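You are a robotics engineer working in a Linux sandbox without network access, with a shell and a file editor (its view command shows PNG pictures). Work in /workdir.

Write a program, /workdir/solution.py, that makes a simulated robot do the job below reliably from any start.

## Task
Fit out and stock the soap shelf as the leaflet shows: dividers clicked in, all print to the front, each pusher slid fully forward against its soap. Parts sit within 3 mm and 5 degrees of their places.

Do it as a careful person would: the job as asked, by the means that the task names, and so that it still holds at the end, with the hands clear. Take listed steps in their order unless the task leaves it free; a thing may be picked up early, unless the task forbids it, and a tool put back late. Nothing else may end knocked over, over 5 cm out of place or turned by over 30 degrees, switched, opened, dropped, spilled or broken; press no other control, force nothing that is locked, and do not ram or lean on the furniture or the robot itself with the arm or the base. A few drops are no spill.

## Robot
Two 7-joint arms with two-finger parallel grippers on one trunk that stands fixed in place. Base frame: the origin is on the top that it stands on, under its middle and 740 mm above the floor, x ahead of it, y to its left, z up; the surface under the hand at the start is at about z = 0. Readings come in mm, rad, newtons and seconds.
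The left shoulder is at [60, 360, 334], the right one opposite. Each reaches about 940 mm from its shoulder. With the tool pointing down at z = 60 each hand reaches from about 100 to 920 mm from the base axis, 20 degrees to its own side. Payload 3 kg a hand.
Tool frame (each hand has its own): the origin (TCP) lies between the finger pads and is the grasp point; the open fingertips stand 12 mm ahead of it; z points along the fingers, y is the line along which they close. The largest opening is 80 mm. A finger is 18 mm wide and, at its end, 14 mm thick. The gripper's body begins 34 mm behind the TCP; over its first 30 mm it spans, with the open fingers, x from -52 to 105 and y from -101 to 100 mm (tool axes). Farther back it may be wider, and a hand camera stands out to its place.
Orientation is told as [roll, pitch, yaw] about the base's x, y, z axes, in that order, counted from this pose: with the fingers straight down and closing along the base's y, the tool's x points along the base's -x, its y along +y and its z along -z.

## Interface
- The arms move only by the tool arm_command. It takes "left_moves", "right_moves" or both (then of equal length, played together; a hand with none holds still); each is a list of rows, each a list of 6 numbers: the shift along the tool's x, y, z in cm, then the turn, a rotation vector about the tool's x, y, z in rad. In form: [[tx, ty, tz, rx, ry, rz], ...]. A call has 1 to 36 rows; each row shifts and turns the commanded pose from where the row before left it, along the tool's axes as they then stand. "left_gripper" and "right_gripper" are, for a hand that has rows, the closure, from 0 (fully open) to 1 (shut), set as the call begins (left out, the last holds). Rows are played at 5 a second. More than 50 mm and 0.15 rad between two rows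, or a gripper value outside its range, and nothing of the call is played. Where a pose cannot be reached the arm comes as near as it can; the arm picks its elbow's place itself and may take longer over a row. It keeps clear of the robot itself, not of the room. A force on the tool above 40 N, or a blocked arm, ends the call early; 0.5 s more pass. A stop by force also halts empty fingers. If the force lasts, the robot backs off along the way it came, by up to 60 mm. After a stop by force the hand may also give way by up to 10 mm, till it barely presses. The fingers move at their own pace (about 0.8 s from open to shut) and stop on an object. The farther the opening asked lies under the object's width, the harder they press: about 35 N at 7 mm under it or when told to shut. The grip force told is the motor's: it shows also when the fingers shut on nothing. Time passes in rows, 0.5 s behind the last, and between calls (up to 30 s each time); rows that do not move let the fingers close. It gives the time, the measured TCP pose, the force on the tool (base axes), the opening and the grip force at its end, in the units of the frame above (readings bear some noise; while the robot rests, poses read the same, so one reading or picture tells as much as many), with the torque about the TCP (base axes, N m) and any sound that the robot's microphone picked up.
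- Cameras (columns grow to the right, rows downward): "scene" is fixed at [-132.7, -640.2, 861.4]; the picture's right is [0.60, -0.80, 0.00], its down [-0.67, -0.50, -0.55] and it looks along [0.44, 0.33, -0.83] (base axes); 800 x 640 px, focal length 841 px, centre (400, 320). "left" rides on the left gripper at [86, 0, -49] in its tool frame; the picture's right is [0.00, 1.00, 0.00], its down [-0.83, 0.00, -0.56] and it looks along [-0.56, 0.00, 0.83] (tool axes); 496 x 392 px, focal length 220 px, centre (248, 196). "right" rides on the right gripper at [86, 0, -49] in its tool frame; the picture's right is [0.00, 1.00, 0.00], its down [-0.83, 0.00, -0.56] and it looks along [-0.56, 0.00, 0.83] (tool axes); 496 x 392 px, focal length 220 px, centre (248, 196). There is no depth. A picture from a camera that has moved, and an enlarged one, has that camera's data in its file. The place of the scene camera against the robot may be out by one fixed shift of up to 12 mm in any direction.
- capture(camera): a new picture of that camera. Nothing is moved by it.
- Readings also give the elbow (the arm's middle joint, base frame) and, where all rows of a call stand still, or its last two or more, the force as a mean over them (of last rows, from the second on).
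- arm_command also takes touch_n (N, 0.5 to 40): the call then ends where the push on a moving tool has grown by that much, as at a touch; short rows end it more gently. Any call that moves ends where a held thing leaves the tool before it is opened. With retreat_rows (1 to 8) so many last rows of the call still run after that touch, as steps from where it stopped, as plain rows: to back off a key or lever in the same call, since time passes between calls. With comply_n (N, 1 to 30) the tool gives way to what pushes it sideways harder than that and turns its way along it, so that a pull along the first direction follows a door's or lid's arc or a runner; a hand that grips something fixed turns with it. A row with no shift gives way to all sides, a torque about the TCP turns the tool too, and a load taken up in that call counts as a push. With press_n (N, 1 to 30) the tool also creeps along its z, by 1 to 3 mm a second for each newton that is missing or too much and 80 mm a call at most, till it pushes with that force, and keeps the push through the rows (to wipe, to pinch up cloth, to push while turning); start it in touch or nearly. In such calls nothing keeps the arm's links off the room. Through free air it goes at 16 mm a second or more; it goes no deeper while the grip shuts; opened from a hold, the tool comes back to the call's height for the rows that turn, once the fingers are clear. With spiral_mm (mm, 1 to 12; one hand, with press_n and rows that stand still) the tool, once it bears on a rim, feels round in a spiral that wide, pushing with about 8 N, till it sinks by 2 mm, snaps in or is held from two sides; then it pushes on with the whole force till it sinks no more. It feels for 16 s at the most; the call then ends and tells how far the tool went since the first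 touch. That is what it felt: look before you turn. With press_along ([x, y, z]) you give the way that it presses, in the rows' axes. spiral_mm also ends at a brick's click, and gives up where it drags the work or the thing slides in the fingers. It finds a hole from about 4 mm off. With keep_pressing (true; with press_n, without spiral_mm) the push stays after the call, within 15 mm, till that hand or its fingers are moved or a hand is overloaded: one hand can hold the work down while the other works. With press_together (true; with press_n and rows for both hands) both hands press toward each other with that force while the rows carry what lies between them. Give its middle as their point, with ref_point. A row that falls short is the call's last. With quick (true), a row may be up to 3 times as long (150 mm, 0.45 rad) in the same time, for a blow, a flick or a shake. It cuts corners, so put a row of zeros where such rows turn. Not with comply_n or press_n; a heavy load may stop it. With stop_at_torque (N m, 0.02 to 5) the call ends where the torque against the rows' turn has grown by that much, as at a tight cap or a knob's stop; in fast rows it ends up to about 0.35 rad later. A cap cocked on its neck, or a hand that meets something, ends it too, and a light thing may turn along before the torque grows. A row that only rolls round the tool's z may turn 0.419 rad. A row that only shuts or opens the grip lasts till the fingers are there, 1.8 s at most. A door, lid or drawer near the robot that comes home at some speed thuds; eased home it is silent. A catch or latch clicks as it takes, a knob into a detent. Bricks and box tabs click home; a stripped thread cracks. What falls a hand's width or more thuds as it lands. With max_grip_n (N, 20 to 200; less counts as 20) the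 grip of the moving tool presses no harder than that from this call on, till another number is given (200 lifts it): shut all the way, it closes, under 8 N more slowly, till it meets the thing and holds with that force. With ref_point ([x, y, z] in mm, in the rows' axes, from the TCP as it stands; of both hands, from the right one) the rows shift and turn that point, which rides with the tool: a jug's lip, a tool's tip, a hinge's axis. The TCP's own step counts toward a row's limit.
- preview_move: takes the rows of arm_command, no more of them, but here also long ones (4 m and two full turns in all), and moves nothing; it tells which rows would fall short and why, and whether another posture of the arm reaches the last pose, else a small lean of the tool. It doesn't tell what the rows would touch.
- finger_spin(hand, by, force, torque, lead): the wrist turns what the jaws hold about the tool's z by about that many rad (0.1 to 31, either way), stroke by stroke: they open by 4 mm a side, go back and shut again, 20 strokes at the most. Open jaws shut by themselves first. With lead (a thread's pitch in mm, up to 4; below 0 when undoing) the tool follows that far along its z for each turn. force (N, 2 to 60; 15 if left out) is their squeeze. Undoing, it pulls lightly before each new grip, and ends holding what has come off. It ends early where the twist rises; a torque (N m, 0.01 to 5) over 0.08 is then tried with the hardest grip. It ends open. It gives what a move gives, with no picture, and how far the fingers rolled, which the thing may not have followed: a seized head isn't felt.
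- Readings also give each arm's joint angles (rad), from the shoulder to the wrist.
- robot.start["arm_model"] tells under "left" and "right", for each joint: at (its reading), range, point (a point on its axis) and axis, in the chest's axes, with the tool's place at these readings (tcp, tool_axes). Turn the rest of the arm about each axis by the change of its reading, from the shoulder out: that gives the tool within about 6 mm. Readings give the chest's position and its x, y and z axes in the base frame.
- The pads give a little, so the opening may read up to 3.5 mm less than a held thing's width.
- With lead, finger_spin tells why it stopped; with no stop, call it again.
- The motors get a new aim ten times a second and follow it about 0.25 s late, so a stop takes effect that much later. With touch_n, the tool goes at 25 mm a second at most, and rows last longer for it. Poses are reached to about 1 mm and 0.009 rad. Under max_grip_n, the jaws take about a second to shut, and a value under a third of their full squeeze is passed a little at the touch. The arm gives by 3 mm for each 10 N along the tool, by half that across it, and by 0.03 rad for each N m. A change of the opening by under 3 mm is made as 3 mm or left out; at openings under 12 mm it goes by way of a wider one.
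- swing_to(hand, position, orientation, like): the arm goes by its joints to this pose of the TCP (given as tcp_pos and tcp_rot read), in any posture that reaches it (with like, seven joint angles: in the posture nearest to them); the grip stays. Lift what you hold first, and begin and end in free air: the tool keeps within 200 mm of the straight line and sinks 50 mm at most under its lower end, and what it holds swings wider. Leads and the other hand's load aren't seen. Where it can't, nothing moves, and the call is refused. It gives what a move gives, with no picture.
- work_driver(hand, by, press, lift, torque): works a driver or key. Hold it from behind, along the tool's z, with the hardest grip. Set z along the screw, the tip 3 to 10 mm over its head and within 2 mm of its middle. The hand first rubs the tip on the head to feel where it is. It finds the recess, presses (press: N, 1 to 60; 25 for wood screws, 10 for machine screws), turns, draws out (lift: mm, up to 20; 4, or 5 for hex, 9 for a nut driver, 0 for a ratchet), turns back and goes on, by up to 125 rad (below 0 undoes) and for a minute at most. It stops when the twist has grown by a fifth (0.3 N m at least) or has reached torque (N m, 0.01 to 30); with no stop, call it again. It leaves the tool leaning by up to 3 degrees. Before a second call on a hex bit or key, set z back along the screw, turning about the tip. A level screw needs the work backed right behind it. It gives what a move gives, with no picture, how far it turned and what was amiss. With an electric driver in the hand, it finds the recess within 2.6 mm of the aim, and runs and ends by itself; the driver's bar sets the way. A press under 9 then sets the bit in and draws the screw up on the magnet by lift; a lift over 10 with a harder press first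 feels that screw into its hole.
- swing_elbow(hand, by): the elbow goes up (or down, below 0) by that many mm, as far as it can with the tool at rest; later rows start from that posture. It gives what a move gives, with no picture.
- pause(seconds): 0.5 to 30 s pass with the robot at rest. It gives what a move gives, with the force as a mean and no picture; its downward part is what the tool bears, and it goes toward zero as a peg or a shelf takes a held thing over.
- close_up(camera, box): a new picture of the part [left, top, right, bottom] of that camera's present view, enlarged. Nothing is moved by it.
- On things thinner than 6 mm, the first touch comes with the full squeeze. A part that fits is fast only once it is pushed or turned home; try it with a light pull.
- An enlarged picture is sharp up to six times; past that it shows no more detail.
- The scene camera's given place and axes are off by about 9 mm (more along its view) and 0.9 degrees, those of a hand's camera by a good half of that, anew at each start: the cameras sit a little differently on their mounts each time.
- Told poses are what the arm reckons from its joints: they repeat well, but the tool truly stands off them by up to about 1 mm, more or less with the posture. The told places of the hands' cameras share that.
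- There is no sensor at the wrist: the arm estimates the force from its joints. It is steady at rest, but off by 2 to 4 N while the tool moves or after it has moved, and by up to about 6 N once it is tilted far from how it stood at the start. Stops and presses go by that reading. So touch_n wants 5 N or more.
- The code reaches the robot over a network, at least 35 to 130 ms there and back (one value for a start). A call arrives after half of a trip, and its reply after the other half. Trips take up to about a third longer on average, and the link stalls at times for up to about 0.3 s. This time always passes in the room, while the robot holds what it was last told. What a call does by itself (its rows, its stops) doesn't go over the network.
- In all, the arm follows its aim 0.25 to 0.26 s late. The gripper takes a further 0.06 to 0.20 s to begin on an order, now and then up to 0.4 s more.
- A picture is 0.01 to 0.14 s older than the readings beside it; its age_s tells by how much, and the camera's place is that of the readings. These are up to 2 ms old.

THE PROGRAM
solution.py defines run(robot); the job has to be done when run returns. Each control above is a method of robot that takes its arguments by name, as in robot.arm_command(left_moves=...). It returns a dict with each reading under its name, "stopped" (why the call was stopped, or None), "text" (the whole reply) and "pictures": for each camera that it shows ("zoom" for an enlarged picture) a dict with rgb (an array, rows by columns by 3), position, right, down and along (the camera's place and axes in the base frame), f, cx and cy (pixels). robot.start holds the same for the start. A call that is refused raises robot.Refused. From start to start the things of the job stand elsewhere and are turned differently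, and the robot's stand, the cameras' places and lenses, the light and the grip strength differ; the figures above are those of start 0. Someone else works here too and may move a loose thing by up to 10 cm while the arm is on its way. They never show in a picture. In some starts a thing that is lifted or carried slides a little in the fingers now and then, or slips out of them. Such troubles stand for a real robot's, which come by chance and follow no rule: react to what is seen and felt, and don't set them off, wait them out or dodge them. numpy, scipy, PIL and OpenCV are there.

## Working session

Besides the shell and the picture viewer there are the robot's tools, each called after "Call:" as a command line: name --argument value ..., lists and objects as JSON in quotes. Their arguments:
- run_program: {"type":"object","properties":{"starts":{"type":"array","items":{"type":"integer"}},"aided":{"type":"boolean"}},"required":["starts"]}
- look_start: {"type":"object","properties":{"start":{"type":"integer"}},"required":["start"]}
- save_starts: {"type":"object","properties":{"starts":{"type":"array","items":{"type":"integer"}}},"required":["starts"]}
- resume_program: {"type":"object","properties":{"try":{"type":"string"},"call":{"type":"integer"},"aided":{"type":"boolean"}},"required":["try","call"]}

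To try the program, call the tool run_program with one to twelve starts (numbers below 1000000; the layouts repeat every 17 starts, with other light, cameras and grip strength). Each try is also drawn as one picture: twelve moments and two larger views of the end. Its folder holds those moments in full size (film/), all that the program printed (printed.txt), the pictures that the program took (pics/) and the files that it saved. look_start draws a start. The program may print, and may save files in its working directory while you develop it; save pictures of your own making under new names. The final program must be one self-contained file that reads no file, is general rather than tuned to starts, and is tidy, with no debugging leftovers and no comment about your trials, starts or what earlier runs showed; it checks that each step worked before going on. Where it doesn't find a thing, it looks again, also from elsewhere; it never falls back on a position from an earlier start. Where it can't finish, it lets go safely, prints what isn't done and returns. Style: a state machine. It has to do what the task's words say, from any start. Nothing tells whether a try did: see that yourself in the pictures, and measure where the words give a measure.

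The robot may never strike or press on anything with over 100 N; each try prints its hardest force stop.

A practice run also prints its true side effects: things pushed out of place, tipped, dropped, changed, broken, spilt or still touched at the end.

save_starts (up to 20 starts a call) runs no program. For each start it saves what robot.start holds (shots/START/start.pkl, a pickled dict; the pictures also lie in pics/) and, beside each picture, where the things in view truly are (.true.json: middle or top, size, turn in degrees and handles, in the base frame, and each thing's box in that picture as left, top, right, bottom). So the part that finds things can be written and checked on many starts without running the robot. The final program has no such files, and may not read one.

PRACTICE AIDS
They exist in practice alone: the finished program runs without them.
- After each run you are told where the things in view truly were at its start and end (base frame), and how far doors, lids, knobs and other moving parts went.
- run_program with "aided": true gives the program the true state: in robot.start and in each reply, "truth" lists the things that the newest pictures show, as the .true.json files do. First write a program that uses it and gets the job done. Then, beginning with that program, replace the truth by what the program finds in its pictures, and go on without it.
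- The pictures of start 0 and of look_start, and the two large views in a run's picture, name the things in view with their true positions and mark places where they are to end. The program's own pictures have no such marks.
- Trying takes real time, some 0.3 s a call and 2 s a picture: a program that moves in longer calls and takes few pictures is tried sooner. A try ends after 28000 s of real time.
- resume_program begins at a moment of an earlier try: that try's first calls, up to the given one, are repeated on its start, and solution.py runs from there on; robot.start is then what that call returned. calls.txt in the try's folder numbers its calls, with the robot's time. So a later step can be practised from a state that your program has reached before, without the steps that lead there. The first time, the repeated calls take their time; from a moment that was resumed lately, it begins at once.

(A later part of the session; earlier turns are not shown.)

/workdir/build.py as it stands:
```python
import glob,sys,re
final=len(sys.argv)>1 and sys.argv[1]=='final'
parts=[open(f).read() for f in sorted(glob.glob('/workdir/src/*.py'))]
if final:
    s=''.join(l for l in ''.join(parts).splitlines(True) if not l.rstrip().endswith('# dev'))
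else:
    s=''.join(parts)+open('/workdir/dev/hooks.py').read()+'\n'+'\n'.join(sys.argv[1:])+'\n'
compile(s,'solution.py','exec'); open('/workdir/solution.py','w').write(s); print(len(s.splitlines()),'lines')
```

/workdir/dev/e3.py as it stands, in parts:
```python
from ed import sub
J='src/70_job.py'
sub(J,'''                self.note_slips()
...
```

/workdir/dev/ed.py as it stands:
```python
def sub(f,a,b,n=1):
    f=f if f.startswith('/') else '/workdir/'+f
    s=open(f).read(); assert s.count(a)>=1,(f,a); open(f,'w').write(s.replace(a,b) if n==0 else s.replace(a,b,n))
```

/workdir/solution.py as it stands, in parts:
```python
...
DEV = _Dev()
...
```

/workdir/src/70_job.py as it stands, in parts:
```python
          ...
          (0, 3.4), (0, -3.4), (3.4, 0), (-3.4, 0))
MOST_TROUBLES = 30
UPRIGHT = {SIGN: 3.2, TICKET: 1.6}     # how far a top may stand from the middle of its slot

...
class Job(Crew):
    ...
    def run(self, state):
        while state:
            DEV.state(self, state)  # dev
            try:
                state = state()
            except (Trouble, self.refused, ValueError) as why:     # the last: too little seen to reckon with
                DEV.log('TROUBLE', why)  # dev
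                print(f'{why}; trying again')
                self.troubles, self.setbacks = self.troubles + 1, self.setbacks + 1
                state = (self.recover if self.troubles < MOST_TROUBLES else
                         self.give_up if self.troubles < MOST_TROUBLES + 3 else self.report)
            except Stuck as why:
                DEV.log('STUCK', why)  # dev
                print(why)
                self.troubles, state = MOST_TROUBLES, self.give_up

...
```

Call:
run_program --starts '[530,516]' --aided true

```text
start 530: the program ran to its end; ended at 1538 s after 1027 calls; force stops 0; side effects: ps ticket yellow on the floor; picture: runs/070_start530/film.png
truly, at the start (base frame, mm): front stop middle [368.0, -548.0, 27.0], turned -83.0 degrees; rose soap ticket middle [289.0, -558.0, 21.0], turned -83.0 degrees; rose soap box middle [342.0, 213.0, 44.0], turned -92.0 degrees; rose soap box middle [320.0, 77.0, 44.0], turned 116.0 degrees; front stop middle [408.0, -543.0, 27.0], turned -83.0 degrees; lemon soap ticket middle [329.0, -553.0, 21.0], turned -83.0 degrees; front stop middle [448.0, -538.0, 27.0], turned -83.0 degrees; ocean soap ticket middle [249.0, -563.0, 21.0], turned -83.0 degrees; ocean soap box middle [201.0, 184.0, 44.0], turned 56.0 degrees; ocean soap box middle [350.0, 311.0, 44.0], turned 87.0 degrees; offer sign middle [468.0, 151.0, 82.0], turned -97.0 degrees; divider middle [350.0, -327.0, 30.0], turned -95.0 degrees; divider middle [347.0, -362.0, 30.0], turned -95.0 degrees; divider middle [344.0, -398.0, 30.0], turned -95.0 degrees; divider middle [341.0, -434.0, 30.0], turned -95.0 degrees; left pusher middle [407.0, -84.0, 44.0], slid to -0.0 (shut 0.0, open 118.0)
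truly, at the end (base frame, mm): rose soap ticket middle [233.0, -84.0, 29.0], turned -90.0 degrees; rose soap box middle [293.0, -85.0, 60.0], turned -90.0 degrees; rose soap box middle [325.0, -84.0, 60.0], turned -90.0 degrees; front stop middle [273.0, -150.0, 35.0], turned -90.0 degrees; lemon soap ticket middle [-285.0, 239.0, -739.0], turned -106.0 degrees; lemon soap box middle [294.0, -150.0, 60.0], turned -90.0 degrees; lemon soap box middle [326.0, -150.0, 60.0], turned -90.0 degrees; front stop middle [271.0, -216.0, 35.0], turned -90.0 degrees; ocean soap ticket middle [235.0, -217.0, 28.0], turned -90.0 degrees; ocean soap box middle [294.0, -217.0, 60.0], turned -90.0 degrees; ocean soap box middle [326.0, -216.0, 60.0], turned -90.0 degrees; offer sign middle [468.0, 151.0, 82.0], turned -97.0 degrees; divider middle [350.0, -117.0, 38.0], turned -90.0 degrees; divider middle [349.0, -51.0, 38.0], turned -90.0 degrees; divider middle [350.0, -249.0, 38.0], turned -90.0 degrees; divider middle [350.0, -183.0, 38.0], turned -90.0 degrees
truly, parts that move: left pusher slides from 0 (shut) to 118 (open) mm: -0 at the start, -0 to -0 on the way, 0 at the end; right pusher slides from 0 (shut) to 118 (open) mm: 0 at the start, 0 to 0 on the way, 0 at the end; middle pusher slides from 0 (shut) to 118 (open) mm: 0 at the start, 0 to 0 on the way, 0 at the end
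the lemon ticket is not to be found
Not done: lemon ticket, sign

start 516: the program ran to its end; ended at 2031 s after 1195 calls; force stops 0; side effects: none; picture: runs/070_start516/film.png
truly, at the start (base frame, mm): front stop middle [258.0, -587.0, 27.0], turned -77.0 degrees; rose soap ticket middle [180.0, -604.0, 21.0], turned -77.0 degrees; rose soap box middle [319.0, 261.0, 44.0], turned -134.0 degrees; rose soap box middle [207.0, -23.0, 44.0], turned -14.0 degrees; front stop middle [297.0, -578.0, 27.0], turned -77.0 degrees; lemon soap ticket middle [219.0, -595.0, 21.0], turned -77.0 degrees; lemon soap box middle [252.0, 128.0, 44.0], turned 11.0 degrees; lemon soap box middle [484.0, -8.0, 44.0], turned -103.0 degrees; front stop middle [336.0, -569.0, 27.0], turned -77.0 degrees; ocean soap ticket middle [141.0, -613.0, 21.0], turned -77.0 degrees; ocean soap box middle [80.0, 129.0, 44.0], turned -92.0 degrees; offer sign middle [376.0, 111.0, 82.0], turned -85.0 degrees; divider middle [309.0, -376.0, 30.0], turned -91.0 degrees; divider middle [309.0, -412.0, 30.0], turned -91.0 degrees; divider middle [309.0, -448.0, 30.0], turned -91.0 degrees; divider middle [308.0, -484.0, 30.0], turned -91.0 degrees
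truly, at the end (base frame, mm): front stop middle [223.0, -266.0, 35.0], turned -90.0 degrees; rose soap ticket middle [184.0, -133.0, 29.0], turned -90.0 degrees; rose soap box middle [276.0, -134.0, 60.0], turned -90.0 degrees; rose soap box middle [244.0, -134.0, 60.0], turned -90.0 degrees; front stop middle [223.0, -200.0, 35.0], turned -90.0 degrees; lemon soap ticket middle [184.0, -200.0, 29.0], turned -90.0 degrees; lemon soap box middle [276.0, -200.0, 60.0], turned -90.0 degrees; lemon soap box middle [244.0, -200.0, 60.0], turned -90.0 degrees; front stop middle [223.0, -134.0, 35.0], turned -90.0 degrees; ocean soap ticket middle [184.0, -267.0, 29.0], turned -90.0 degrees; ocean soap box middle [276.0, -267.0, 60.0], turned -90.0 degrees; ocean soap box middle [244.0, -267.0, 60.0], turned -90.0 degrees; divider middle [300.0, -101.0, 38.0], turned -90.0 degrees; divider middle [300.0, -299.0, 38.0], turned -90.0 degrees; divider middle [300.0, -167.0, 38.0], turned -90.0 degrees; divider middle [300.0, -233.0, 38.0], turned -90.0 degrees
The shelf is fitted out and stocked.
```

```bash
cd /workdir/dev; python3 - <<'E'
from ed import sub
sub('src/70_job.py',"MOST_TROUBLES = 30\n","MOST_TROUBLES, MOST_SETBACKS = 30, 14     # in all, and since the last part went in\n")
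sub('src/70_job.py',"""self.troubles + 1, self.setbacks + 1
""","""self.troubles + 1, self.setbacks + 1
                if self.setbacks == MOST_SETBACKS:
                    self.troubles = max(self.troubles, MOST_TROUBLES)
""")
E
cd ..; python3 build.py final; cp solution.py v/final_b.py; diff v/final_a.py solution.py; grep -c "DEV" solution.py; python3 -c "import solution"
```

```text
2745 lines
1736,1737c1736,1738
< OVERLAPS = {TICKET: {13: 0, 9: 1, 5: 2, 4: 2.5}, BOX: {24: 0, 17: 1}, STOP: {21: 0, 15: 0.8, 10: 1.8},
<             SIGN: {21: 0, 15: 0.8, 10: 1.8}, DIVIDER: {21: 0, 15: 0.8, 10: 1.8, 6: 4}}
---
> OVERLAPS = {TICKET: {13: 0, 9: 1, 5: 2, 4: 2.5}, BOX: {24: 0, 17: 1, 9: 8, 4: 10, 2.5: 12},
>             STOP: {21: 0, 15: 0.8, 10: 1.8}, SIGN: {21: 0, 15: 0.8, 10: 1.8},
>             DIVIDER: {21: 0, 15: 0.8, 10: 1.8, 6: 4}}
1914c1915
<         if tool[2, 2] > -0.62:
---
>         if tool[2, 2] > -0.62 or (end == 'give' and self.part.shape is BOX and grip.overlap < 7):
2159c2160
< MOST_TROUBLES = 30
---
> MOST_TROUBLES, MOST_SETBACKS = 30, 14     # in all, and since the last part went in
2185a2187,2188
>                 if self.setbacks == MOST_SETBACKS:
>                     self.troubles = max(self.troubles, MOST_TROUBLES)
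2292a2296,2300
>     def blocked(self, place, parts):
>         """Whether one of these parts lies where the place is."""
>         goal = self.scene.shelf.pose @ place.seat
>         return any(gap(place.shape, [goal], [(part.shape, part.pose)]) < -3 for part in parts)
> 
2299,2300c2307,2308
<             planners = [(self.planner(part, place), place)
<                         for place, part in itertools.product(places, parts) if place.takes(part)]
---
>             planners = [(self.planner(part, place), place) for place, part in itertools.product(places, parts)
>                         if place.takes(part) and not self.blocked(place, set(fallen) - {part})]
0
```

Call:
run_program --starts '[519,520,521,522,523,524,525,526,527,528]'

```text
start 519: the program ran to its end; ended at 1445 s after 924 calls; force stops 0; side effects: none; picture: runs/071_start519/film.png
truly, at the start (base frame, mm): front stop middle [280.0, -240.0, 27.0], turned -80.0 degrees; rose soap ticket middle [202.0, -254.0, 21.0], turned -80.0 degrees; rose soap box middle [308.0, 506.0, 44.0], turned 52.0 degrees; rose soap box middle [421.0, 637.0, 44.0], turned 46.0 degrees; front stop middle [320.0, -234.0, 27.0], turned -80.0 degrees; lemon soap ticket middle [241.0, -247.0, 21.0], turned -80.0 degrees; lemon soap box middle [234.0, 353.0, 44.0], turned 85.0 degrees; lemon soap box middle [353.0, 316.0, 44.0], turned -43.0 degrees; front stop middle [359.0, -227.0, 27.0], turned -80.0 degrees; ocean soap ticket middle [162.0, -260.0, 21.0], turned -80.0 degrees; ocean soap box middle [601.0, 336.0, 44.0], turned -172.0 degrees; ocean soap box middle [306.0, 419.0, 44.0], turned -126.0 degrees; offer sign middle [449.0, 394.0, 82.0], turned -82.0 degrees; divider middle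 [352.0, -17.0, 30.0], turned -96.0 degrees; divider middle [348.0, -53.0, 30.0], turned -96.0 degrees; divider middle [345.0, -89.0, 30.0], turned -96.0 degrees
truly, at the end (base frame, mm): front stop middle [272.0, 83.0, 35.0], turned -90.0 degrees; rose soap ticket middle [233.0, 216.0, 29.0], turned -90.0 degrees; rose soap box middle [326.0, 217.0, 60.0], turned -90.0 degrees; rose soap box middle [294.0, 216.0, 60.0], turned -90.0 degrees; front stop middle [273.0, 150.0, 35.0], turned -90.0 degrees; lemon soap ticket middle [234.0, 149.0, 29.0], turned -90.0 degrees; lemon soap box middle [326.0, 151.0, 60.0], turned -90.0 degrees; lemon soap box middle [294.0, 150.0, 60.0], turned -90.0 degrees; front stop middle [272.0, 216.0, 35.0], turned -90.0 degrees; ocean soap ticket middle [234.0, 83.0, 29.0], turned -89.0 degrees; ocean soap box middle [326.0, 84.0, 60.0], turned -90.0 degrees; ocean soap box middle [294.0, 86.0, 60.0], turned -90.0 degrees; offer sign middle [434.0, 150.0, 90.0], turned -90.0 degrees; divider middle [350.0, 51.0, 38.0], turned -90.0 degrees; divider middle [350.0, 117.0, 38.0], turned -90.0 degrees; divider middle [350.0, 183.0, 38.0], turned -90.0 degrees
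the sign has slipped out of the left hand; trying again
The shelf is fitted out and stocked.

start 520: the program ran to its end; ended at 1750 s after 1076 calls; force stops 0; side effects: none; picture: runs/071_start520/film.png
truly, at the start (base frame, mm): front stop middle [337.0, -363.0, 27.0], turned -85.0 degrees; rose soap ticket middle [257.0, -370.0, 21.0], turned -85.0 degrees; rose soap box middle [215.0, 258.0, 44.0], turned 117.0 degrees; rose soap box middle [213.0, 384.0, 44.0], turned -98.0 degrees; front stop middle [377.0, -359.0, 27.0], turned -85.0 degrees; lemon soap ticket middle [297.0, -366.0, 21.0], turned -85.0 degrees; lemon soap box middle [485.0, -23.0, 44.0], turned 64.0 degrees; lemon soap box middle [286.0, 362.0, 44.0], turned 121.0 degrees; front stop middle [417.0, -356.0, 27.0], turned -85.0 degrees; ocean soap ticket middle [217.0, -373.0, 21.0], turned -85.0 degrees; ocean soap box middle [298.0, 233.0, 44.0], turned 28.0 degrees; ocean soap box middle [517.0, 426.0, 44.0], turned -26.0 degrees; offer sign middle [425.0, 375.0, 82.0], turned -99.0 degrees; divider middle [229.0, -129.0, 30.0], turned -89.0 degrees; divider middle [230.0, -165.0, 30.0], turned -89.0 degrees; divider middle [231.0, -201.0, 30.0], turned -89.0 degrees
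truly, at the end (base frame, mm): front stop middle [273.0, 116.0, 35.0], turned -90.0 degrees; rose soap ticket middle [233.0, 116.0, 29.0], turned -90.0 degrees; rose soap box middle [293.0, 116.0, 60.0], turned -90.0 degrees; rose soap box middle [325.0, 117.0, 60.0], turned -90.0 degrees; front stop middle [272.0, 50.0, 35.0], turned -90.0 degrees; lemon soap ticket middle [233.0, 50.0, 29.0], turned -90.0 degrees; lemon soap box middle [325.0, 50.0, 60.0], turned -90.0 degrees; lemon soap box middle [293.0, 51.0, 60.0], turned -90.0 degrees; front stop middle [271.0, -16.0, 35.0], turned -90.0 degrees; ocean soap ticket middle [234.0, -16.0, 29.0], turned -90.0 degrees; ocean soap box middle [326.0, -15.0, 60.0], turned -90.0 degrees; ocean soap box middle [294.0, -17.0, 60.0], turned -90.0 degrees; offer sign middle [434.0, 50.0, 90.0], turned -90.0 degrees; divider middle [350.0, -49.0, 38.0], turned -90.0 degrees; divider middle [350.0, 17.0, 38.0], turned -90.0 degrees; divider middle [349.0, 83.0, 38.0], turned -90.0 degrees
the rose soap has slipped out of the right hand; trying again
the lemon ticket has slipped out of the left hand; trying again
The shelf is fitted out and stocked.

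start 521: the program ran to its end; ended at 1797 s after 1138 calls; force stops 0; side effects: none; picture: runs/071_start521/film.png
truly, at the start (base frame, mm): front stop middle [336.0, -451.0, 27.0], turned -73.0 degrees; rose soap ticket middle [260.0, -474.0, 21.0], turned -73.0 degrees; rose soap box middle [608.0, 273.0, 44.0], turned -175.0 degrees; front stop middle [375.0, -439.0, 27.0], turned -73.0 degrees; lemon soap ticket middle [298.0, -462.0, 21.0], turned -73.0 degrees; lemon soap box middle [328.0, 134.0, 44.0], turned -165.0 degrees; lemon soap box middle [535.0, 193.0, 44.0], turned -83.0 degrees; front stop middle [413.0, -428.0, 27.0], turned -73.0 degrees; ocean soap ticket middle [221.0, -485.0, 21.0], turned -73.0 degrees; ocean soap box middle [206.0, 174.0, 44.0], turned 156.0 degrees; ocean soap box middle [290.0, 438.0, 44.0], turned -69.0 degrees; offer sign middle [429.0, 249.0, 82.0], turned -89.0 degrees; divider middle [330.0, -231.0, 30.0], turned -96.0 degrees; divider middle [326.0, -266.0, 30.0], turned -96.0 degrees; divider middle [322.0, -302.0, 30.0], turned -96.0 degrees; divider middle [318.0, -338.0, 30.0], turned -96.0 degrees
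truly, at the end (base frame, mm): front stop middle [271.0, -50.0, 35.0], turned -90.0 degrees; rose soap ticket middle [233.0, 17.0, 29.0], turned -90.0 degrees; rose soap box middle [325.0, 15.0, 60.0], turned -90.0 degrees; rose soap box middle [293.0, 16.0, 60.0], turned -90.0 degrees; front stop middle [271.0, 16.0, 35.0], turned -90.0 degrees; lemon soap ticket middle [233.0, -50.0, 29.0], turned -90.0 degrees; lemon soap box middle [293.0, -50.0, 60.0], turned -90.0 degrees; lemon soap box middle [325.0, -50.0, 60.0], turned -90.0 degrees; front stop middle [271.0, -115.0, 35.0], turned -90.0 degrees; ocean soap ticket middle [234.0, -116.0, 29.0], turned -90.0 degrees; ocean soap box middle [293.0, -116.0, 60.0], turned -90.0 degrees; ocean soap box middle [325.0, -116.0, 60.0], turned -90.0 degrees; offer sign middle [434.0, -49.0, 90.0], turned -90.0 degrees; divider middle [349.0, -83.0, 38.0], turned -90.0 degrees; divider middle [349.0, -17.0, 38.0], turned -90.0 degrees; divider middle [349.0, -149.0, 38.0], turned -90.0 degrees
the divider has slipped out of the left hand; trying again
the ocean soap has slipped out of the right hand; trying again
the rose soap has slipped out of the right hand; trying again
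The shelf is fitted out and stocked.

start 522: the program ran to its end; ended at 1543 s after 967 calls; force stops 0; side effects: none; picture: runs/071_start522/film.png
truly, at the start (base frame, mm): front stop middle [320.0, -568.0, 27.0], turned -103.0 degrees; rose soap ticket middle [242.0, -550.0, 21.0], turned -103.0 degrees; rose soap box middle [567.0, 177.0, 44.0], turned 30.0 degrees; rose soap box middle [279.0, 89.0, 44.0], turned 62.0 degrees; front stop middle [359.0, -577.0, 27.0], turned -103.0 degrees; lemon soap ticket middle [281.0, -559.0, 21.0], turned -103.0 degrees; lemon soap box middle [113.0, 177.0, 44.0], turned -11.0 degrees; lemon soap box middle [482.0, 75.0, 44.0], turned 3.0 degrees; front stop middle [398.0, -586.0, 27.0], turned -103.0 degrees; ocean soap ticket middle [203.0, -541.0, 21.0], turned -103.0 degrees; ocean soap box middle [291.0, 342.0, 44.0], turned -10.0 degrees; ocean soap box middle [197.0, 8.0, 44.0], turned -18.0 degrees; offer sign middle [428.0, 172.0, 82.0], turned -91.0 degrees; divider middle [292.0, -318.0, 30.0], turned -102.0 degrees; divider middle [284.0, -353.0, 30.0], turned -102.0 degrees; divider middle [276.0, -388.0, 30.0], turned -102.0 degrees
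truly, at the end (base frame, mm): front stop middle [272.0, -83.0, 35.0], turned -90.0 degrees; rose soap ticket middle [233.0, -83.0, 29.0], turned -90.0 degrees; rose soap box middle [293.0, -85.0, 60.0], turned -90.0 degrees; rose soap box middle [325.0, -86.0, 60.0], turned -90.0 degrees; front stop middle [273.0, -216.0, 35.0], turned -90.0 degrees; lemon soap ticket middle [234.0, -151.0, 29.0], turned -90.0 degrees; lemon soap box middle [326.0, -148.0, 60.0], turned -90.0 degrees; lemon soap box middle [294.0, -150.0, 60.0], turned -90.0 degrees; front stop middle [273.0, -150.0, 35.0], turned -89.0 degrees; ocean soap ticket middle [235.0, -217.0, 29.0], turned -90.0 degrees; ocean soap box middle [294.0, -216.0, 60.0], turned -90.0 degrees; ocean soap box middle [326.0, -216.0, 60.0], turned -90.0 degrees; offer sign middle [433.0, -149.0, 90.0], turned -90.0 degrees; divider middle [350.0, -117.0, 38.0], turned -90.0 degrees; divider middle [349.0, -51.0, 38.0], turned -90.0 degrees; divider middle [350.0, -183.0, 38.0], turned -90.0 degrees
The shelf is fitted out and stocked.

start 523: the program ran to its end; ended at 1448 s after 967 calls; force stops 0; side effects: none; picture: runs/071_start523/film.png
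truly, at the start (base frame, mm): front stop middle [364.0, -342.0, 27.0], turned -81.0 degrees; rose soap ticket middle [285.0, -355.0, 21.0], turned -81.0 degrees; rose soap box middle [56.0, 208.0, 44.0], turned -166.0 degrees; rose soap box middle [269.0, 407.0, 44.0], turned -32.0 degrees; front stop middle [404.0, -335.0, 27.0], turned -81.0 degrees; lemon soap ticket middle [325.0, -348.0, 21.0], turned -81.0 degrees; lemon soap box middle [388.0, 246.0, 44.0], turned -172.0 degrees; lemon soap box middle [241.0, 312.0, 44.0], turned 116.0 degrees; front stop middle [443.0, -328.0, 27.0], turned -81.0 degrees; ocean soap ticket middle [246.0, -361.0, 21.0], turned -81.0 degrees; ocean soap box middle [164.0, 219.0, 44.0], turned 73.0 degrees; ocean soap box middle [431.0, 468.0, 44.0], turned -39.0 degrees; offer sign middle [583.0, 295.0, 82.0], turned -74.0 degrees; divider middle [307.0, -119.0, 30.0], turned -75.0 degrees; divider middle [316.0, -154.0, 30.0], turned -75.0 degrees; divider middle [326.0, -189.0, 30.0], turned -75.0 degrees
truly, at the end (base frame, mm): front stop middle [273.0, 116.0, 35.0], turned -91.0 degrees; rose soap ticket middle [233.0, 116.0, 29.0], turned -90.0 degrees; rose soap box middle [326.0, 116.0, 60.0], turned -90.0 degrees; rose soap box middle [294.0, 117.0, 60.0], turned -90.0 degrees; front stop middle [272.0, 50.0, 35.0], turned -90.0 degrees; lemon soap ticket middle [234.0, 51.0, 29.0], turned -90.0 degrees; lemon soap box middle [326.0, 49.0, 60.0], turned -90.0 degrees; lemon soap box middle [294.0, 49.0, 60.0], turned -90.0 degrees; front stop middle [272.0, -16.0, 35.0], turned -90.0 degrees; ocean soap ticket middle [234.0, -15.0, 29.0], turned -90.0 degrees; ocean soap box middle [326.0, -15.0, 60.0],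 turned -90.0 degrees; ocean soap box middle [294.0, -16.0, 60.0], turned -90.0 degrees; offer sign middle [433.0, 50.0, 90.0], turned -90.0 degrees; divider middle [350.0, -49.0, 38.0], turned -90.0 degrees; divider middle [350.0, 17.0, 38.0], turned -90.0 degrees; divider middle [350.0, 83.0, 38.0], turned -90.0 degrees
the front stop has slipped out of the right hand; trying again
the lemon soap has slipped out of the right hand; trying again
The shelf is fitted out and stocked.

start 524: the program ran to its end; ended at 1414 s after 927 calls; force stops 0; side effects: none; picture: runs/071_start524/film.png
truly, at the start (base frame, mm): front stop middle [371.0, -340.0, 27.0], turned -77.0 degrees; rose soap ticket middle [293.0, -358.0, 21.0], turned -77.0 degrees; rose soap box middle [245.0, 427.0, 44.0], turned -52.0 degrees; rose soap box middle [490.0, 15.0, 44.0], turned -100.0 degrees; front stop middle [410.0, -330.0, 27.0], turned -77.0 degrees; lemon soap ticket middle [332.0, -349.0, 21.0], turned -77.0 degrees; lemon soap box middle [168.0, 95.0, 44.0], turned 59.0 degrees; lemon soap box middle [286.0, 299.0, 44.0], turned 119.0 degrees; front stop middle [449.0, -321.0, 27.0], turned -77.0 degrees; ocean soap ticket middle [255.0, -368.0, 21.0], turned -77.0 degrees; ocean soap box middle [130.0, 185.0, 44.0], turned -85.0 degrees; ocean soap box middle [435.0, 418.0, 44.0], turned 18.0 degrees; offer sign middle [361.0, 280.0, 82.0], turned -90.0 degrees; divider middle [305.0, -120.0, 30.0], turned -99.0 degrees; divider middle [299.0, -156.0, 30.0], turned -99.0 degrees; divider middle [293.0, -191.0, 30.0], turned -99.0 degrees
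truly, at the end (base frame, mm): front stop middle [271.0, 116.0, 35.0], turned -90.0 degrees; rose soap ticket middle [233.0, 117.0, 29.0], turned -90.0 degrees; rose soap box middle [326.0, 116.0, 60.0], turned -90.0 degrees; rose soap box middle [294.0, 116.0, 60.0], turned -90.0 degrees; front stop middle [273.0, 50.0, 35.0], turned -90.0 degrees; lemon soap ticket middle [234.0, 50.0, 29.0], turned -90.0 degrees; lemon soap box middle [294.0, 50.0, 60.0], turned -90.0 degrees; lemon soap box middle [326.0, 50.0, 60.0], turned -90.0 degrees; front stop middle [273.0, -16.0, 35.0], turned -90.0 degrees; ocean soap ticket middle [234.0, -17.0, 29.0], turned -90.0 degrees; ocean soap box middle [326.0, -16.0, 60.0], turned -90.0 degrees; ocean soap box middle [294.0, -15.0, 60.0], turned -90.0 degrees; offer sign middle [433.0, 51.0, 90.0], turned -90.0 degrees; divider middle [350.0, 149.0, 38.0], turned -90.0 degrees; divider middle [350.0, -49.0, 38.0], turned -90.0 degrees; divider middle [350.0, 17.0, 38.0], turned -90.0 degrees
the right hand did not get where it should; trying again
The shelf is fitted out and stocked.

start 525: the program ran to its end; ended at 1393 s after 911 calls; force stops 1, the hardest at 40 N; side effects: none; picture: runs/071_start525/film.png
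truly, at the start (base frame, mm): front stop middle [370.0, -336.0, 27.0], turned -91.0 degrees; rose soap ticket middle [290.0, -335.0, 21.0], turned -91.0 degrees; rose soap box middle [517.0, 379.0, 44.0], turned 168.0 degrees; rose soap box middle [253.0, 456.0, 44.0], turned 87.0 degrees; front stop middle [410.0, -337.0, 27.0], turned -91.0 degrees; lemon soap ticket middle [330.0, -336.0, 21.0], turned -91.0 degrees; lemon soap box middle [295.0, 267.0, 44.0], turned 107.0 degrees; lemon soap box middle [369.0, 454.0, 44.0], turned 124.0 degrees; front stop middle [450.0, -337.0, 27.0], turned -91.0 degrees; ocean soap ticket middle [250.0, -334.0, 21.0], turned -91.0 degrees; ocean soap box middle [399.0, 167.0, 44.0], turned 103.0 degrees; ocean soap box middle [171.0, 71.0, 44.0], turned 132.0 degrees; offer sign middle [451.0, 285.0, 82.0], turned -90.0 degrees; divider middle [318.0, -153.0, 30.0], turned -93.0 degrees; divider middle [316.0, -189.0, 30.0], turned -93.0 degrees; divider middle [314.0, -225.0, 30.0], turned -93.0 degrees
truly, at the end (base frame, mm): front stop middle [273.0, 66.0, 35.0], turned -90.0 degrees; rose soap ticket middle [233.0, 66.0, 29.0], turned -90.0 degrees; rose soap box middle [294.0, 67.0, 60.0], turned -90.0 degrees; rose soap box middle [326.0, 66.0, 60.0], turned -90.0 degrees; front stop middle [273.0, 1.0, 35.0], turned -90.0 degrees; lemon soap ticket middle [234.0, 0.0, 29.0], turned -90.0 degrees; lemon soap box middle [326.0, -1.0, 60.0], turned -90.0 degrees; lemon soap box middle [294.0, -1.0, 60.0], turned -90.0 degrees; front stop middle [272.0, -67.0, 35.0], turned -90.0 degrees; ocean soap ticket middle [233.0, -66.0, 29.0], turned -90.0 degrees; ocean soap box middle [294.0, -67.0, 60.0], turned -90.0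 degrees; ocean soap box middle [326.0, -66.0, 60.0], turned -90.0 degrees; offer sign middle [434.0, 1.0, 90.0], turned -90.0 degrees; divider middle [350.0, -99.0, 38.0], turned -90.0 degrees; divider middle [350.0, -33.0, 38.0], turned -90.0 degrees; divider middle [350.0, 33.0, 38.0], turned -90.0 degrees
The shelf is fitted out and stocked.

start 526: the program ran to its end; ended at 1126 s after 768 calls; force stops 0; side effects: none; picture: runs/071_start526/film.png
truly, at the start (base frame, mm): front stop middle [338.0, -241.0, 27.0], turned -96.0 degrees; rose soap ticket middle [259.0, -233.0, 21.0], turned -96.0 degrees; rose soap box middle [307.0, 528.0, 44.0], turned -30.0 degrees; rose soap box middle [122.0, 154.0, 44.0], turned 170.0 degrees; front stop middle [378.0, -245.0, 27.0], turned -96.0 degrees; lemon soap ticket middle [298.0, -237.0, 21.0], turned -96.0 degrees; lemon soap box middle [271.0, 427.0, 44.0], turned 128.0 degrees; lemon soap box middle [232.0, 316.0, 44.0], turned 32.0 degrees; front stop middle [418.0, -249.0, 27.0], turned -96.0 degrees; ocean soap ticket middle [219.0, -229.0, 21.0], turned -96.0 degrees; ocean soap box middle [404.0, 317.0, 44.0], turned -131.0 degrees; ocean soap box middle [530.0, 450.0, 44.0], turned -24.0 degrees; offer sign middle [449.0, 474.0, 82.0], turned -92.0 degrees; divider middle [318.0, -38.0, 30.0], turned -90.0 degrees; divider middle [318.0, -74.0, 30.0], turned -90.0 degrees; divider middle [318.0, -110.0, 30.0], turned -90.0 degrees
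truly, at the end (base frame, mm): front stop middle [273.0, 150.0, 35.0], turned -90.0 degrees; rose soap ticket middle [234.0, 216.0, 29.0], turned -90.0 degrees; rose soap box middle [326.0, 217.0, 60.0], turned -90.0 degrees; rose soap box middle [294.0, 217.0, 60.0], turned -90.0 degrees; front stop middle [271.0, 216.0, 35.0], turned -90.0 degrees; lemon soap ticket middle [234.0, 150.0, 29.0], turned -89.0 degrees; lemon soap box middle [326.0, 151.0, 60.0], turned -90.0 degrees; lemon soap box middle [294.0, 150.0, 60.0], turned -90.0 degrees; front stop middle [271.0, 84.0, 35.0], turned -90.0 degrees; ocean soap ticket middle [234.0, 83.0, 29.0], turned -90.0 degrees; ocean soap box middle [326.0, 83.0, 60.0], turned -90.0 degrees; ocean soap box middle [294.0, 84.0, 60.0], turned -90.0 degrees; offer sign middle [432.0, 151.0, 90.0], turned -90.0 degrees; divider middle [350.0, 51.0, 38.0], turned -90.0 degrees; divider middle [350.0, 117.0, 38.0], turned -90.0 degrees; divider middle [350.0, 183.0, 38.0], turned -90.0 degrees
The shelf is fitted out and stocked.

start 527: the program ran to its end; ended at 1414 s after 900 calls; force stops 0; side effects: none; picture: runs/071_start527/film.png
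truly, at the start (base frame, mm): front stop middle [377.0, -555.0, 27.0], turned -102.0 degrees; rose soap ticket middle [299.0, -538.0, 21.0], turned -102.0 degrees; rose soap box middle [516.0, -218.0, 44.0], turned -89.0 degrees; front stop middle [416.0, -564.0, 27.0], turned -102.0 degrees; lemon soap ticket middle [338.0, -547.0, 21.0], turned -102.0 degrees; lemon soap box middle [490.0, 290.0, 44.0], turned -176.0 degrees; lemon soap box middle [328.0, 23.0, 44.0], turned 43.0 degrees; front stop middle [456.0, -573.0, 27.0], turned -102.0 degrees; ocean soap ticket middle [260.0, -530.0, 21.0], turned -102.0 degrees; ocean soap box middle [315.0, 109.0, 44.0], turned -62.0 degrees; ocean soap box middle [560.0, 169.0, 44.0], turned 121.0 degrees; offer sign middle [425.0, 129.0, 82.0], turned -86.0 degrees; divider middle [371.0, -327.0, 30.0], turned -89.0 degrees; divider middle [371.0, -363.0, 30.0], turned -89.0 degrees; divider middle [372.0, -399.0, 30.0], turned -89.0 degrees; divider middle [372.0, -435.0, 30.0], turned -89.0 degrees
truly, at the end (base frame, mm): front stop middle [271.0, -85.0, 35.0], turned -90.0 degrees; rose soap ticket middle [232.0, -84.0, 29.0], turned -90.0 degrees; rose soap box middle [325.0, -84.0, 60.0], turned -90.0 degrees; rose soap box middle [293.0, -84.0, 60.0], turned -90.0 degrees; front stop middle [273.0, -150.0, 35.0], turned -90.0 degrees; lemon soap ticket middle [233.0, -150.0, 29.0], turned -90.0 degrees; lemon soap box middle [326.0, -151.0, 60.0], turned -90.0 degrees; lemon soap box middle [294.0, -150.0, 60.0], turned -90.0 degrees; front stop middle [273.0, -216.0, 35.0], turned -90.0 degrees; ocean soap ticket middle [234.0, -215.0, 29.0], turned -89.0 degrees; ocean soap box middle [326.0, -216.0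, 60.0], turned -90.0 degrees; ocean soap box middle [294.0, -216.0, 60.0], turned -90.0 degrees; offer sign middle [434.0, -150.0, 90.0], turned -90.0 degrees; divider middle [350.0, -249.0, 38.0], turned -90.0 degrees; divider middle [350.0, -183.0, 38.0], turned -90.0 degrees; divider middle [350.0, -117.0, 38.0], turned -90.0 degrees
The shelf is fitted out and stocked.

start 528: the program ran to its end; ended at 1299 s after 876 calls; force stops 0; side effects: none; picture: runs/071_start528/film.png
truly, at the start (base frame, mm): front stop middle [367.0, -438.0, 27.0], turned -81.0 degrees; rose soap ticket middle [288.0, -451.0, 21.0], turned -81.0 degrees; rose soap box middle [304.0, 142.0, 44.0], turned 93.0 degrees; front stop middle [407.0, -432.0, 27.0], turned -81.0 degrees; lemon soap ticket middle [328.0, -444.0, 21.0], turned -81.0 degrees; lemon soap box middle [272.0, 298.0, 44.0], turned -121.0 degrees; lemon soap box middle [476.0, 396.0, 44.0], turned 169.0 degrees; front stop middle [446.0, -426.0, 27.0], turned -81.0 degrees; ocean soap ticket middle [248.0, -457.0, 21.0], turned -81.0 degrees; ocean soap box middle [495.0, 54.0, 44.0], turned -32.0 degrees; ocean soap box middle [234.0, 194.0, 44.0], turned -80.0 degrees; offer sign middle [423.0, 216.0, 82.0], turned -73.0 degrees; divider middle [316.0, -221.0, 30.0], turned -89.0 degrees; divider middle [316.0, -257.0, 30.0], turned -89.0 degrees; divider middle [317.0, -293.0, 30.0], turned -89.0 degrees; divider middle [318.0, -329.0, 30.0], turned -89.0 degrees
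truly, at the end (base frame, mm): front stop middle [271.0, 16.0, 35.0], turned -90.0 degrees; rose soap ticket middle [234.0, 17.0, 29.0], turned -90.0 degrees; rose soap box middle [294.0, 16.0, 60.0], turned -90.0 degrees; rose soap box middle [326.0, 17.0, 60.0], turned -90.0 degrees; front stop middle [272.0, -50.0, 35.0], turned -90.0 degrees; lemon soap ticket middle [234.0, -49.0, 29.0], turned -90.0 degrees; lemon soap box middle [326.0, -50.0, 60.0], turned -90.0 degrees; lemon soap box middle [294.0, -50.0, 60.0], turned -90.0 degrees; front stop middle [273.0, -116.0, 35.0], turned -90.0 degrees; ocean soap ticket middle [233.0, -115.0, 29.0], turned -90.0 degrees; ocean soap box middle [326.0, -115.0, 60.0], turned -90.0 degrees; ocean soap box middle [294.0, -115.0, 60.0], turned -90.0 degrees; offer sign middle [434.0, -49.0, 90.0], turned -90.0 degrees; divider middle [350.0, -149.0, 38.0], turned -90.0 degrees; divider middle [350.0, -83.0, 38.0], turned -90.0 degrees; divider middle [350.0, -17.0, 38.0], turned -90.0 degrees
The shelf is fitted out and stocked.
```

```bash
cd /workdir; cmp solution.py v/final_b.py && echo same; python3 dev/endsheet.py 071 0 5 e1.png; python3 dev/endsheet.py 071 5 10 e2.png; cat dev/endsheet.py; grep -n "#" solution.py | grep -i -E "start [0-9]|run [0-9]|trial|dev|debug|layout" ; grep -n -E "open\(|pickle|json|truth" solution.py | head
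```

```text
same
import sys,glob,json,os,numpy as np
from PIL import Image, ImageDraw
C={0:(350,-150),2:(350,-150),3:(350,-150),7:(350,-150),12:(350,-150),1:(350,-50),8:(350,-50),11:(350,-50),4:(300,-200),6:(300,-200),5:(350,150),9:(350,150),16:(350,150),10:(350,50),13:(350,50),14:(350,50),15:(350,0)}
runs=sorted(glob.glob('/workdir/runs/'+sys.argv[1]+'*'))
lo,hi=int(sys.argv[2]),int(sys.argv[3]); runs=runs[lo:hi]
W,H=500,395
im=Image.new('RGB',(4*W,((len(runs)+1)//2)*H))
for k,r in enumerate(runs):
    s=int(r.split('start')[1]); c=np.array([*C[s%17],50.])
    fs=sorted(glob.glob(r+'/pics/*.json'),key=lambda f:int(os.path.basename(f).split('_')[0]))
    fs=[f for f in fs if 'true' not in f]
    cand=[]
    for f in fs[::-1][:60]:
        p=json.load(open(f)); d=np.array(p['position'])-c
        if 330<np.linalg.norm(d)<520 and np.dot(-d/np.linalg.norm(d),p['along'])>0.9: cand.append((f,d))
        if len(cand)==4: break
    pick=[min(cand,key=lambda e:e[1][0]),max(cand,key=lambda e:e[1][0])]
    for j,(f,d) in enumerate(pick):
        a=np.array(Image.open(f[:-4]+'png').convert('RGB')).astype(float)
        a=Image.fromarray(np.uint8(255*np.clip(a/np.percentile(a,99.5),0,1)**0.75))
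        w,h=a.size; a=a.crop((w*.12,h*.12,w*.88,h*.88)).resize((W,H),Image.LANCZOS)
        ImageDraw.Draw(a).text((4,4),'%d %s'%(s,os.path.basename(f)[:-5]),fill=(255,255,0))
        im.paste(a,((2*(k%2)+j)*W,k//2*H))
im.save('/workdir/v/'+sys.argv[4])
```

View /workdir/v/e1.png

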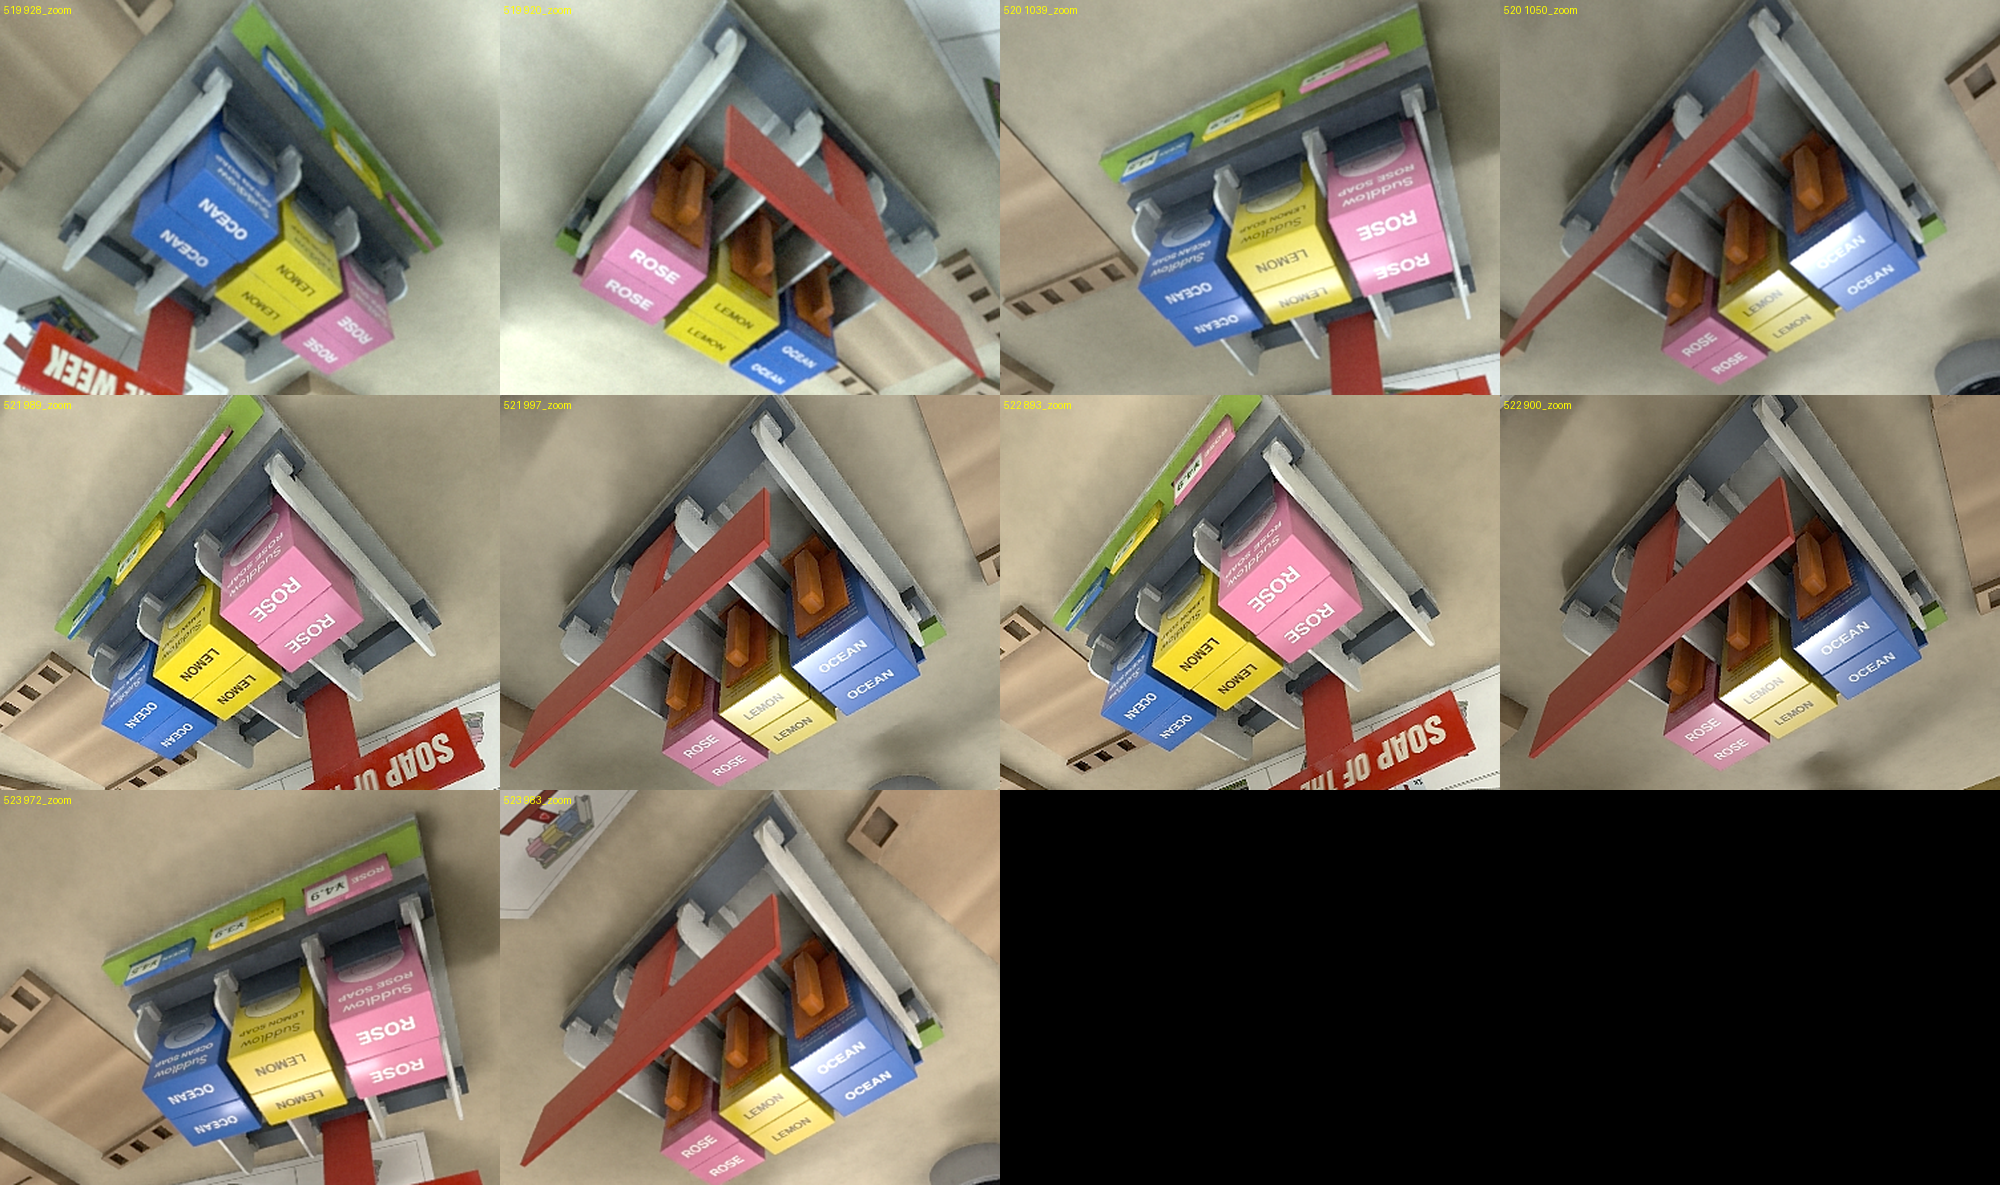

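View /workdir/v/e2.png

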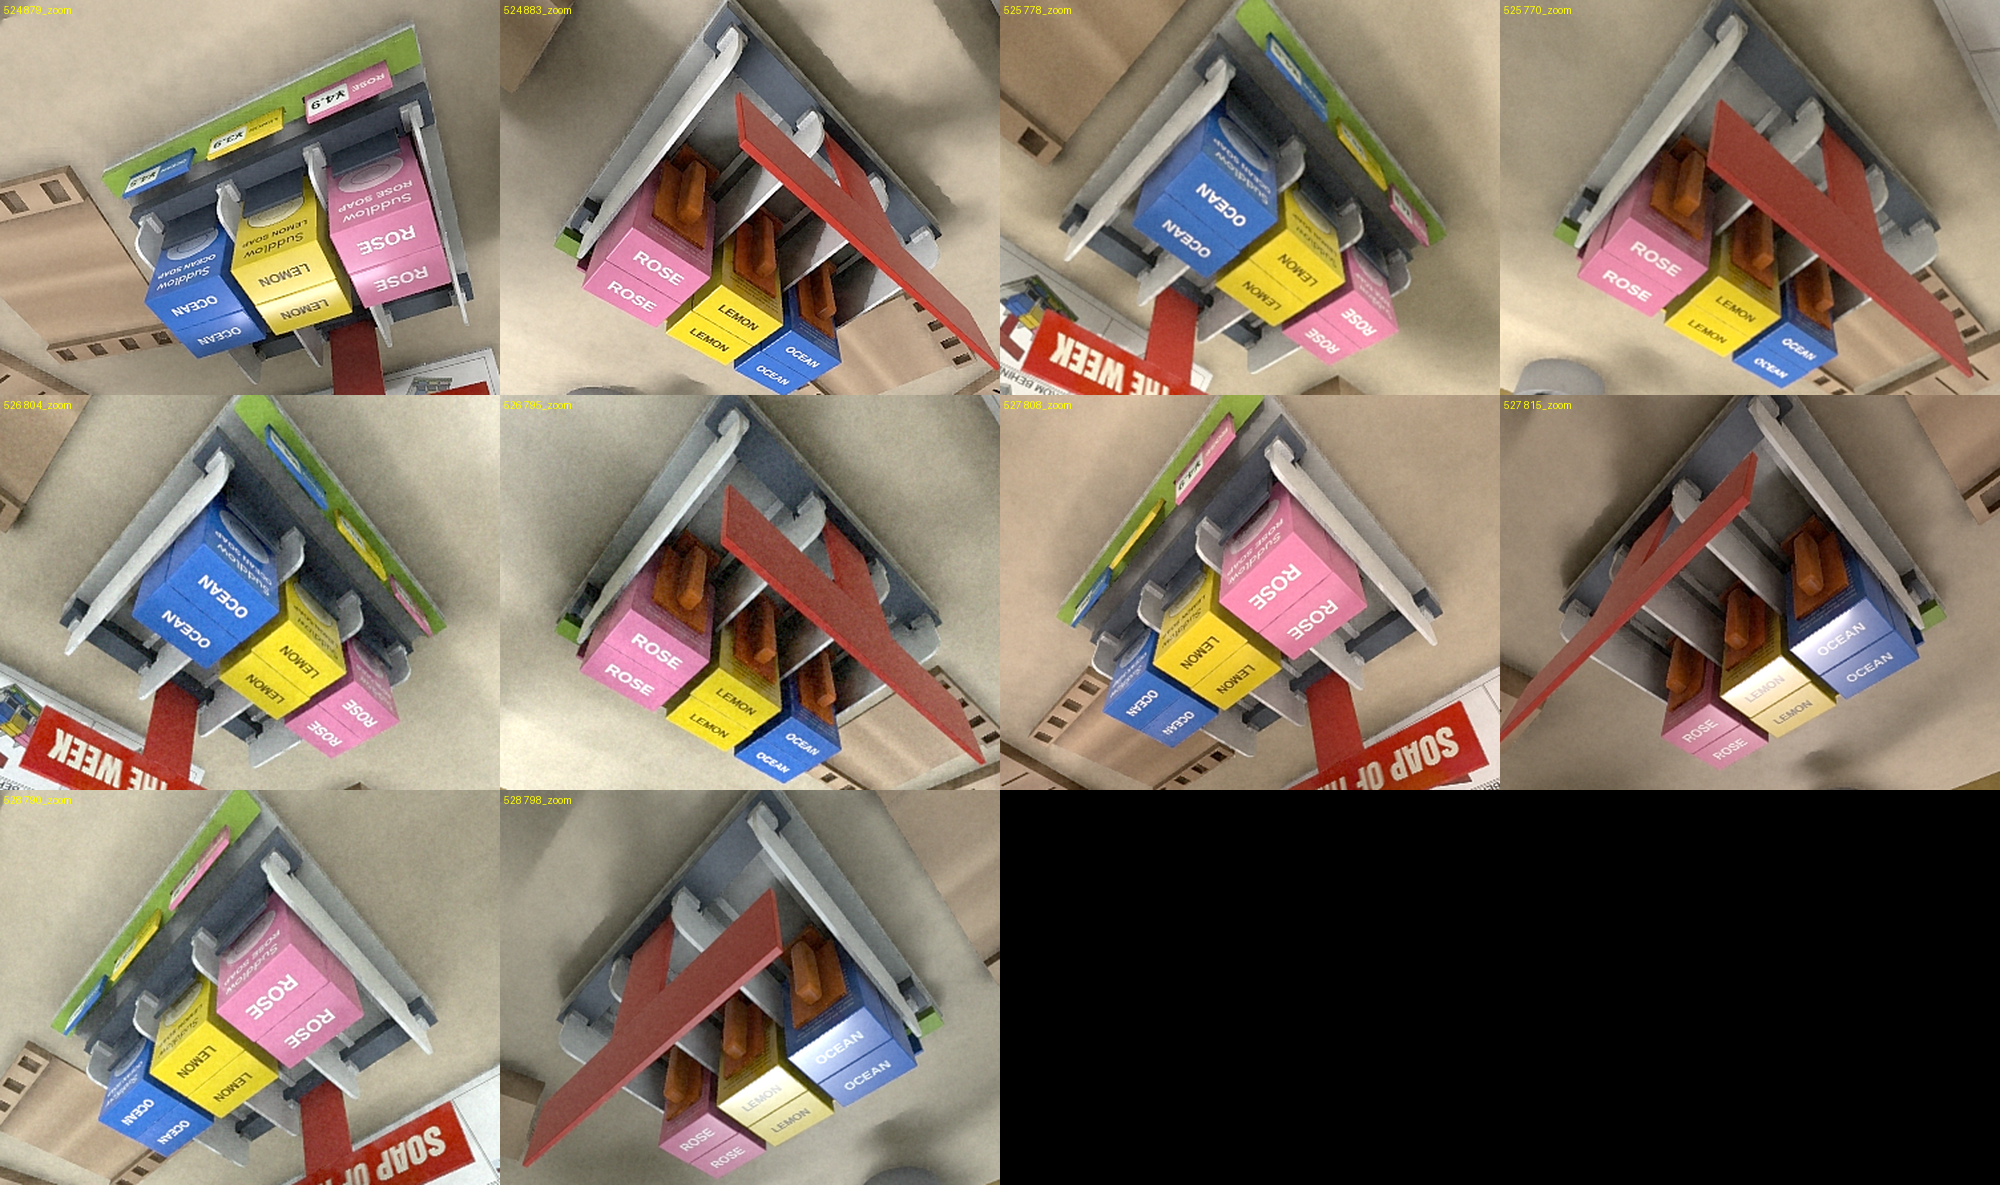

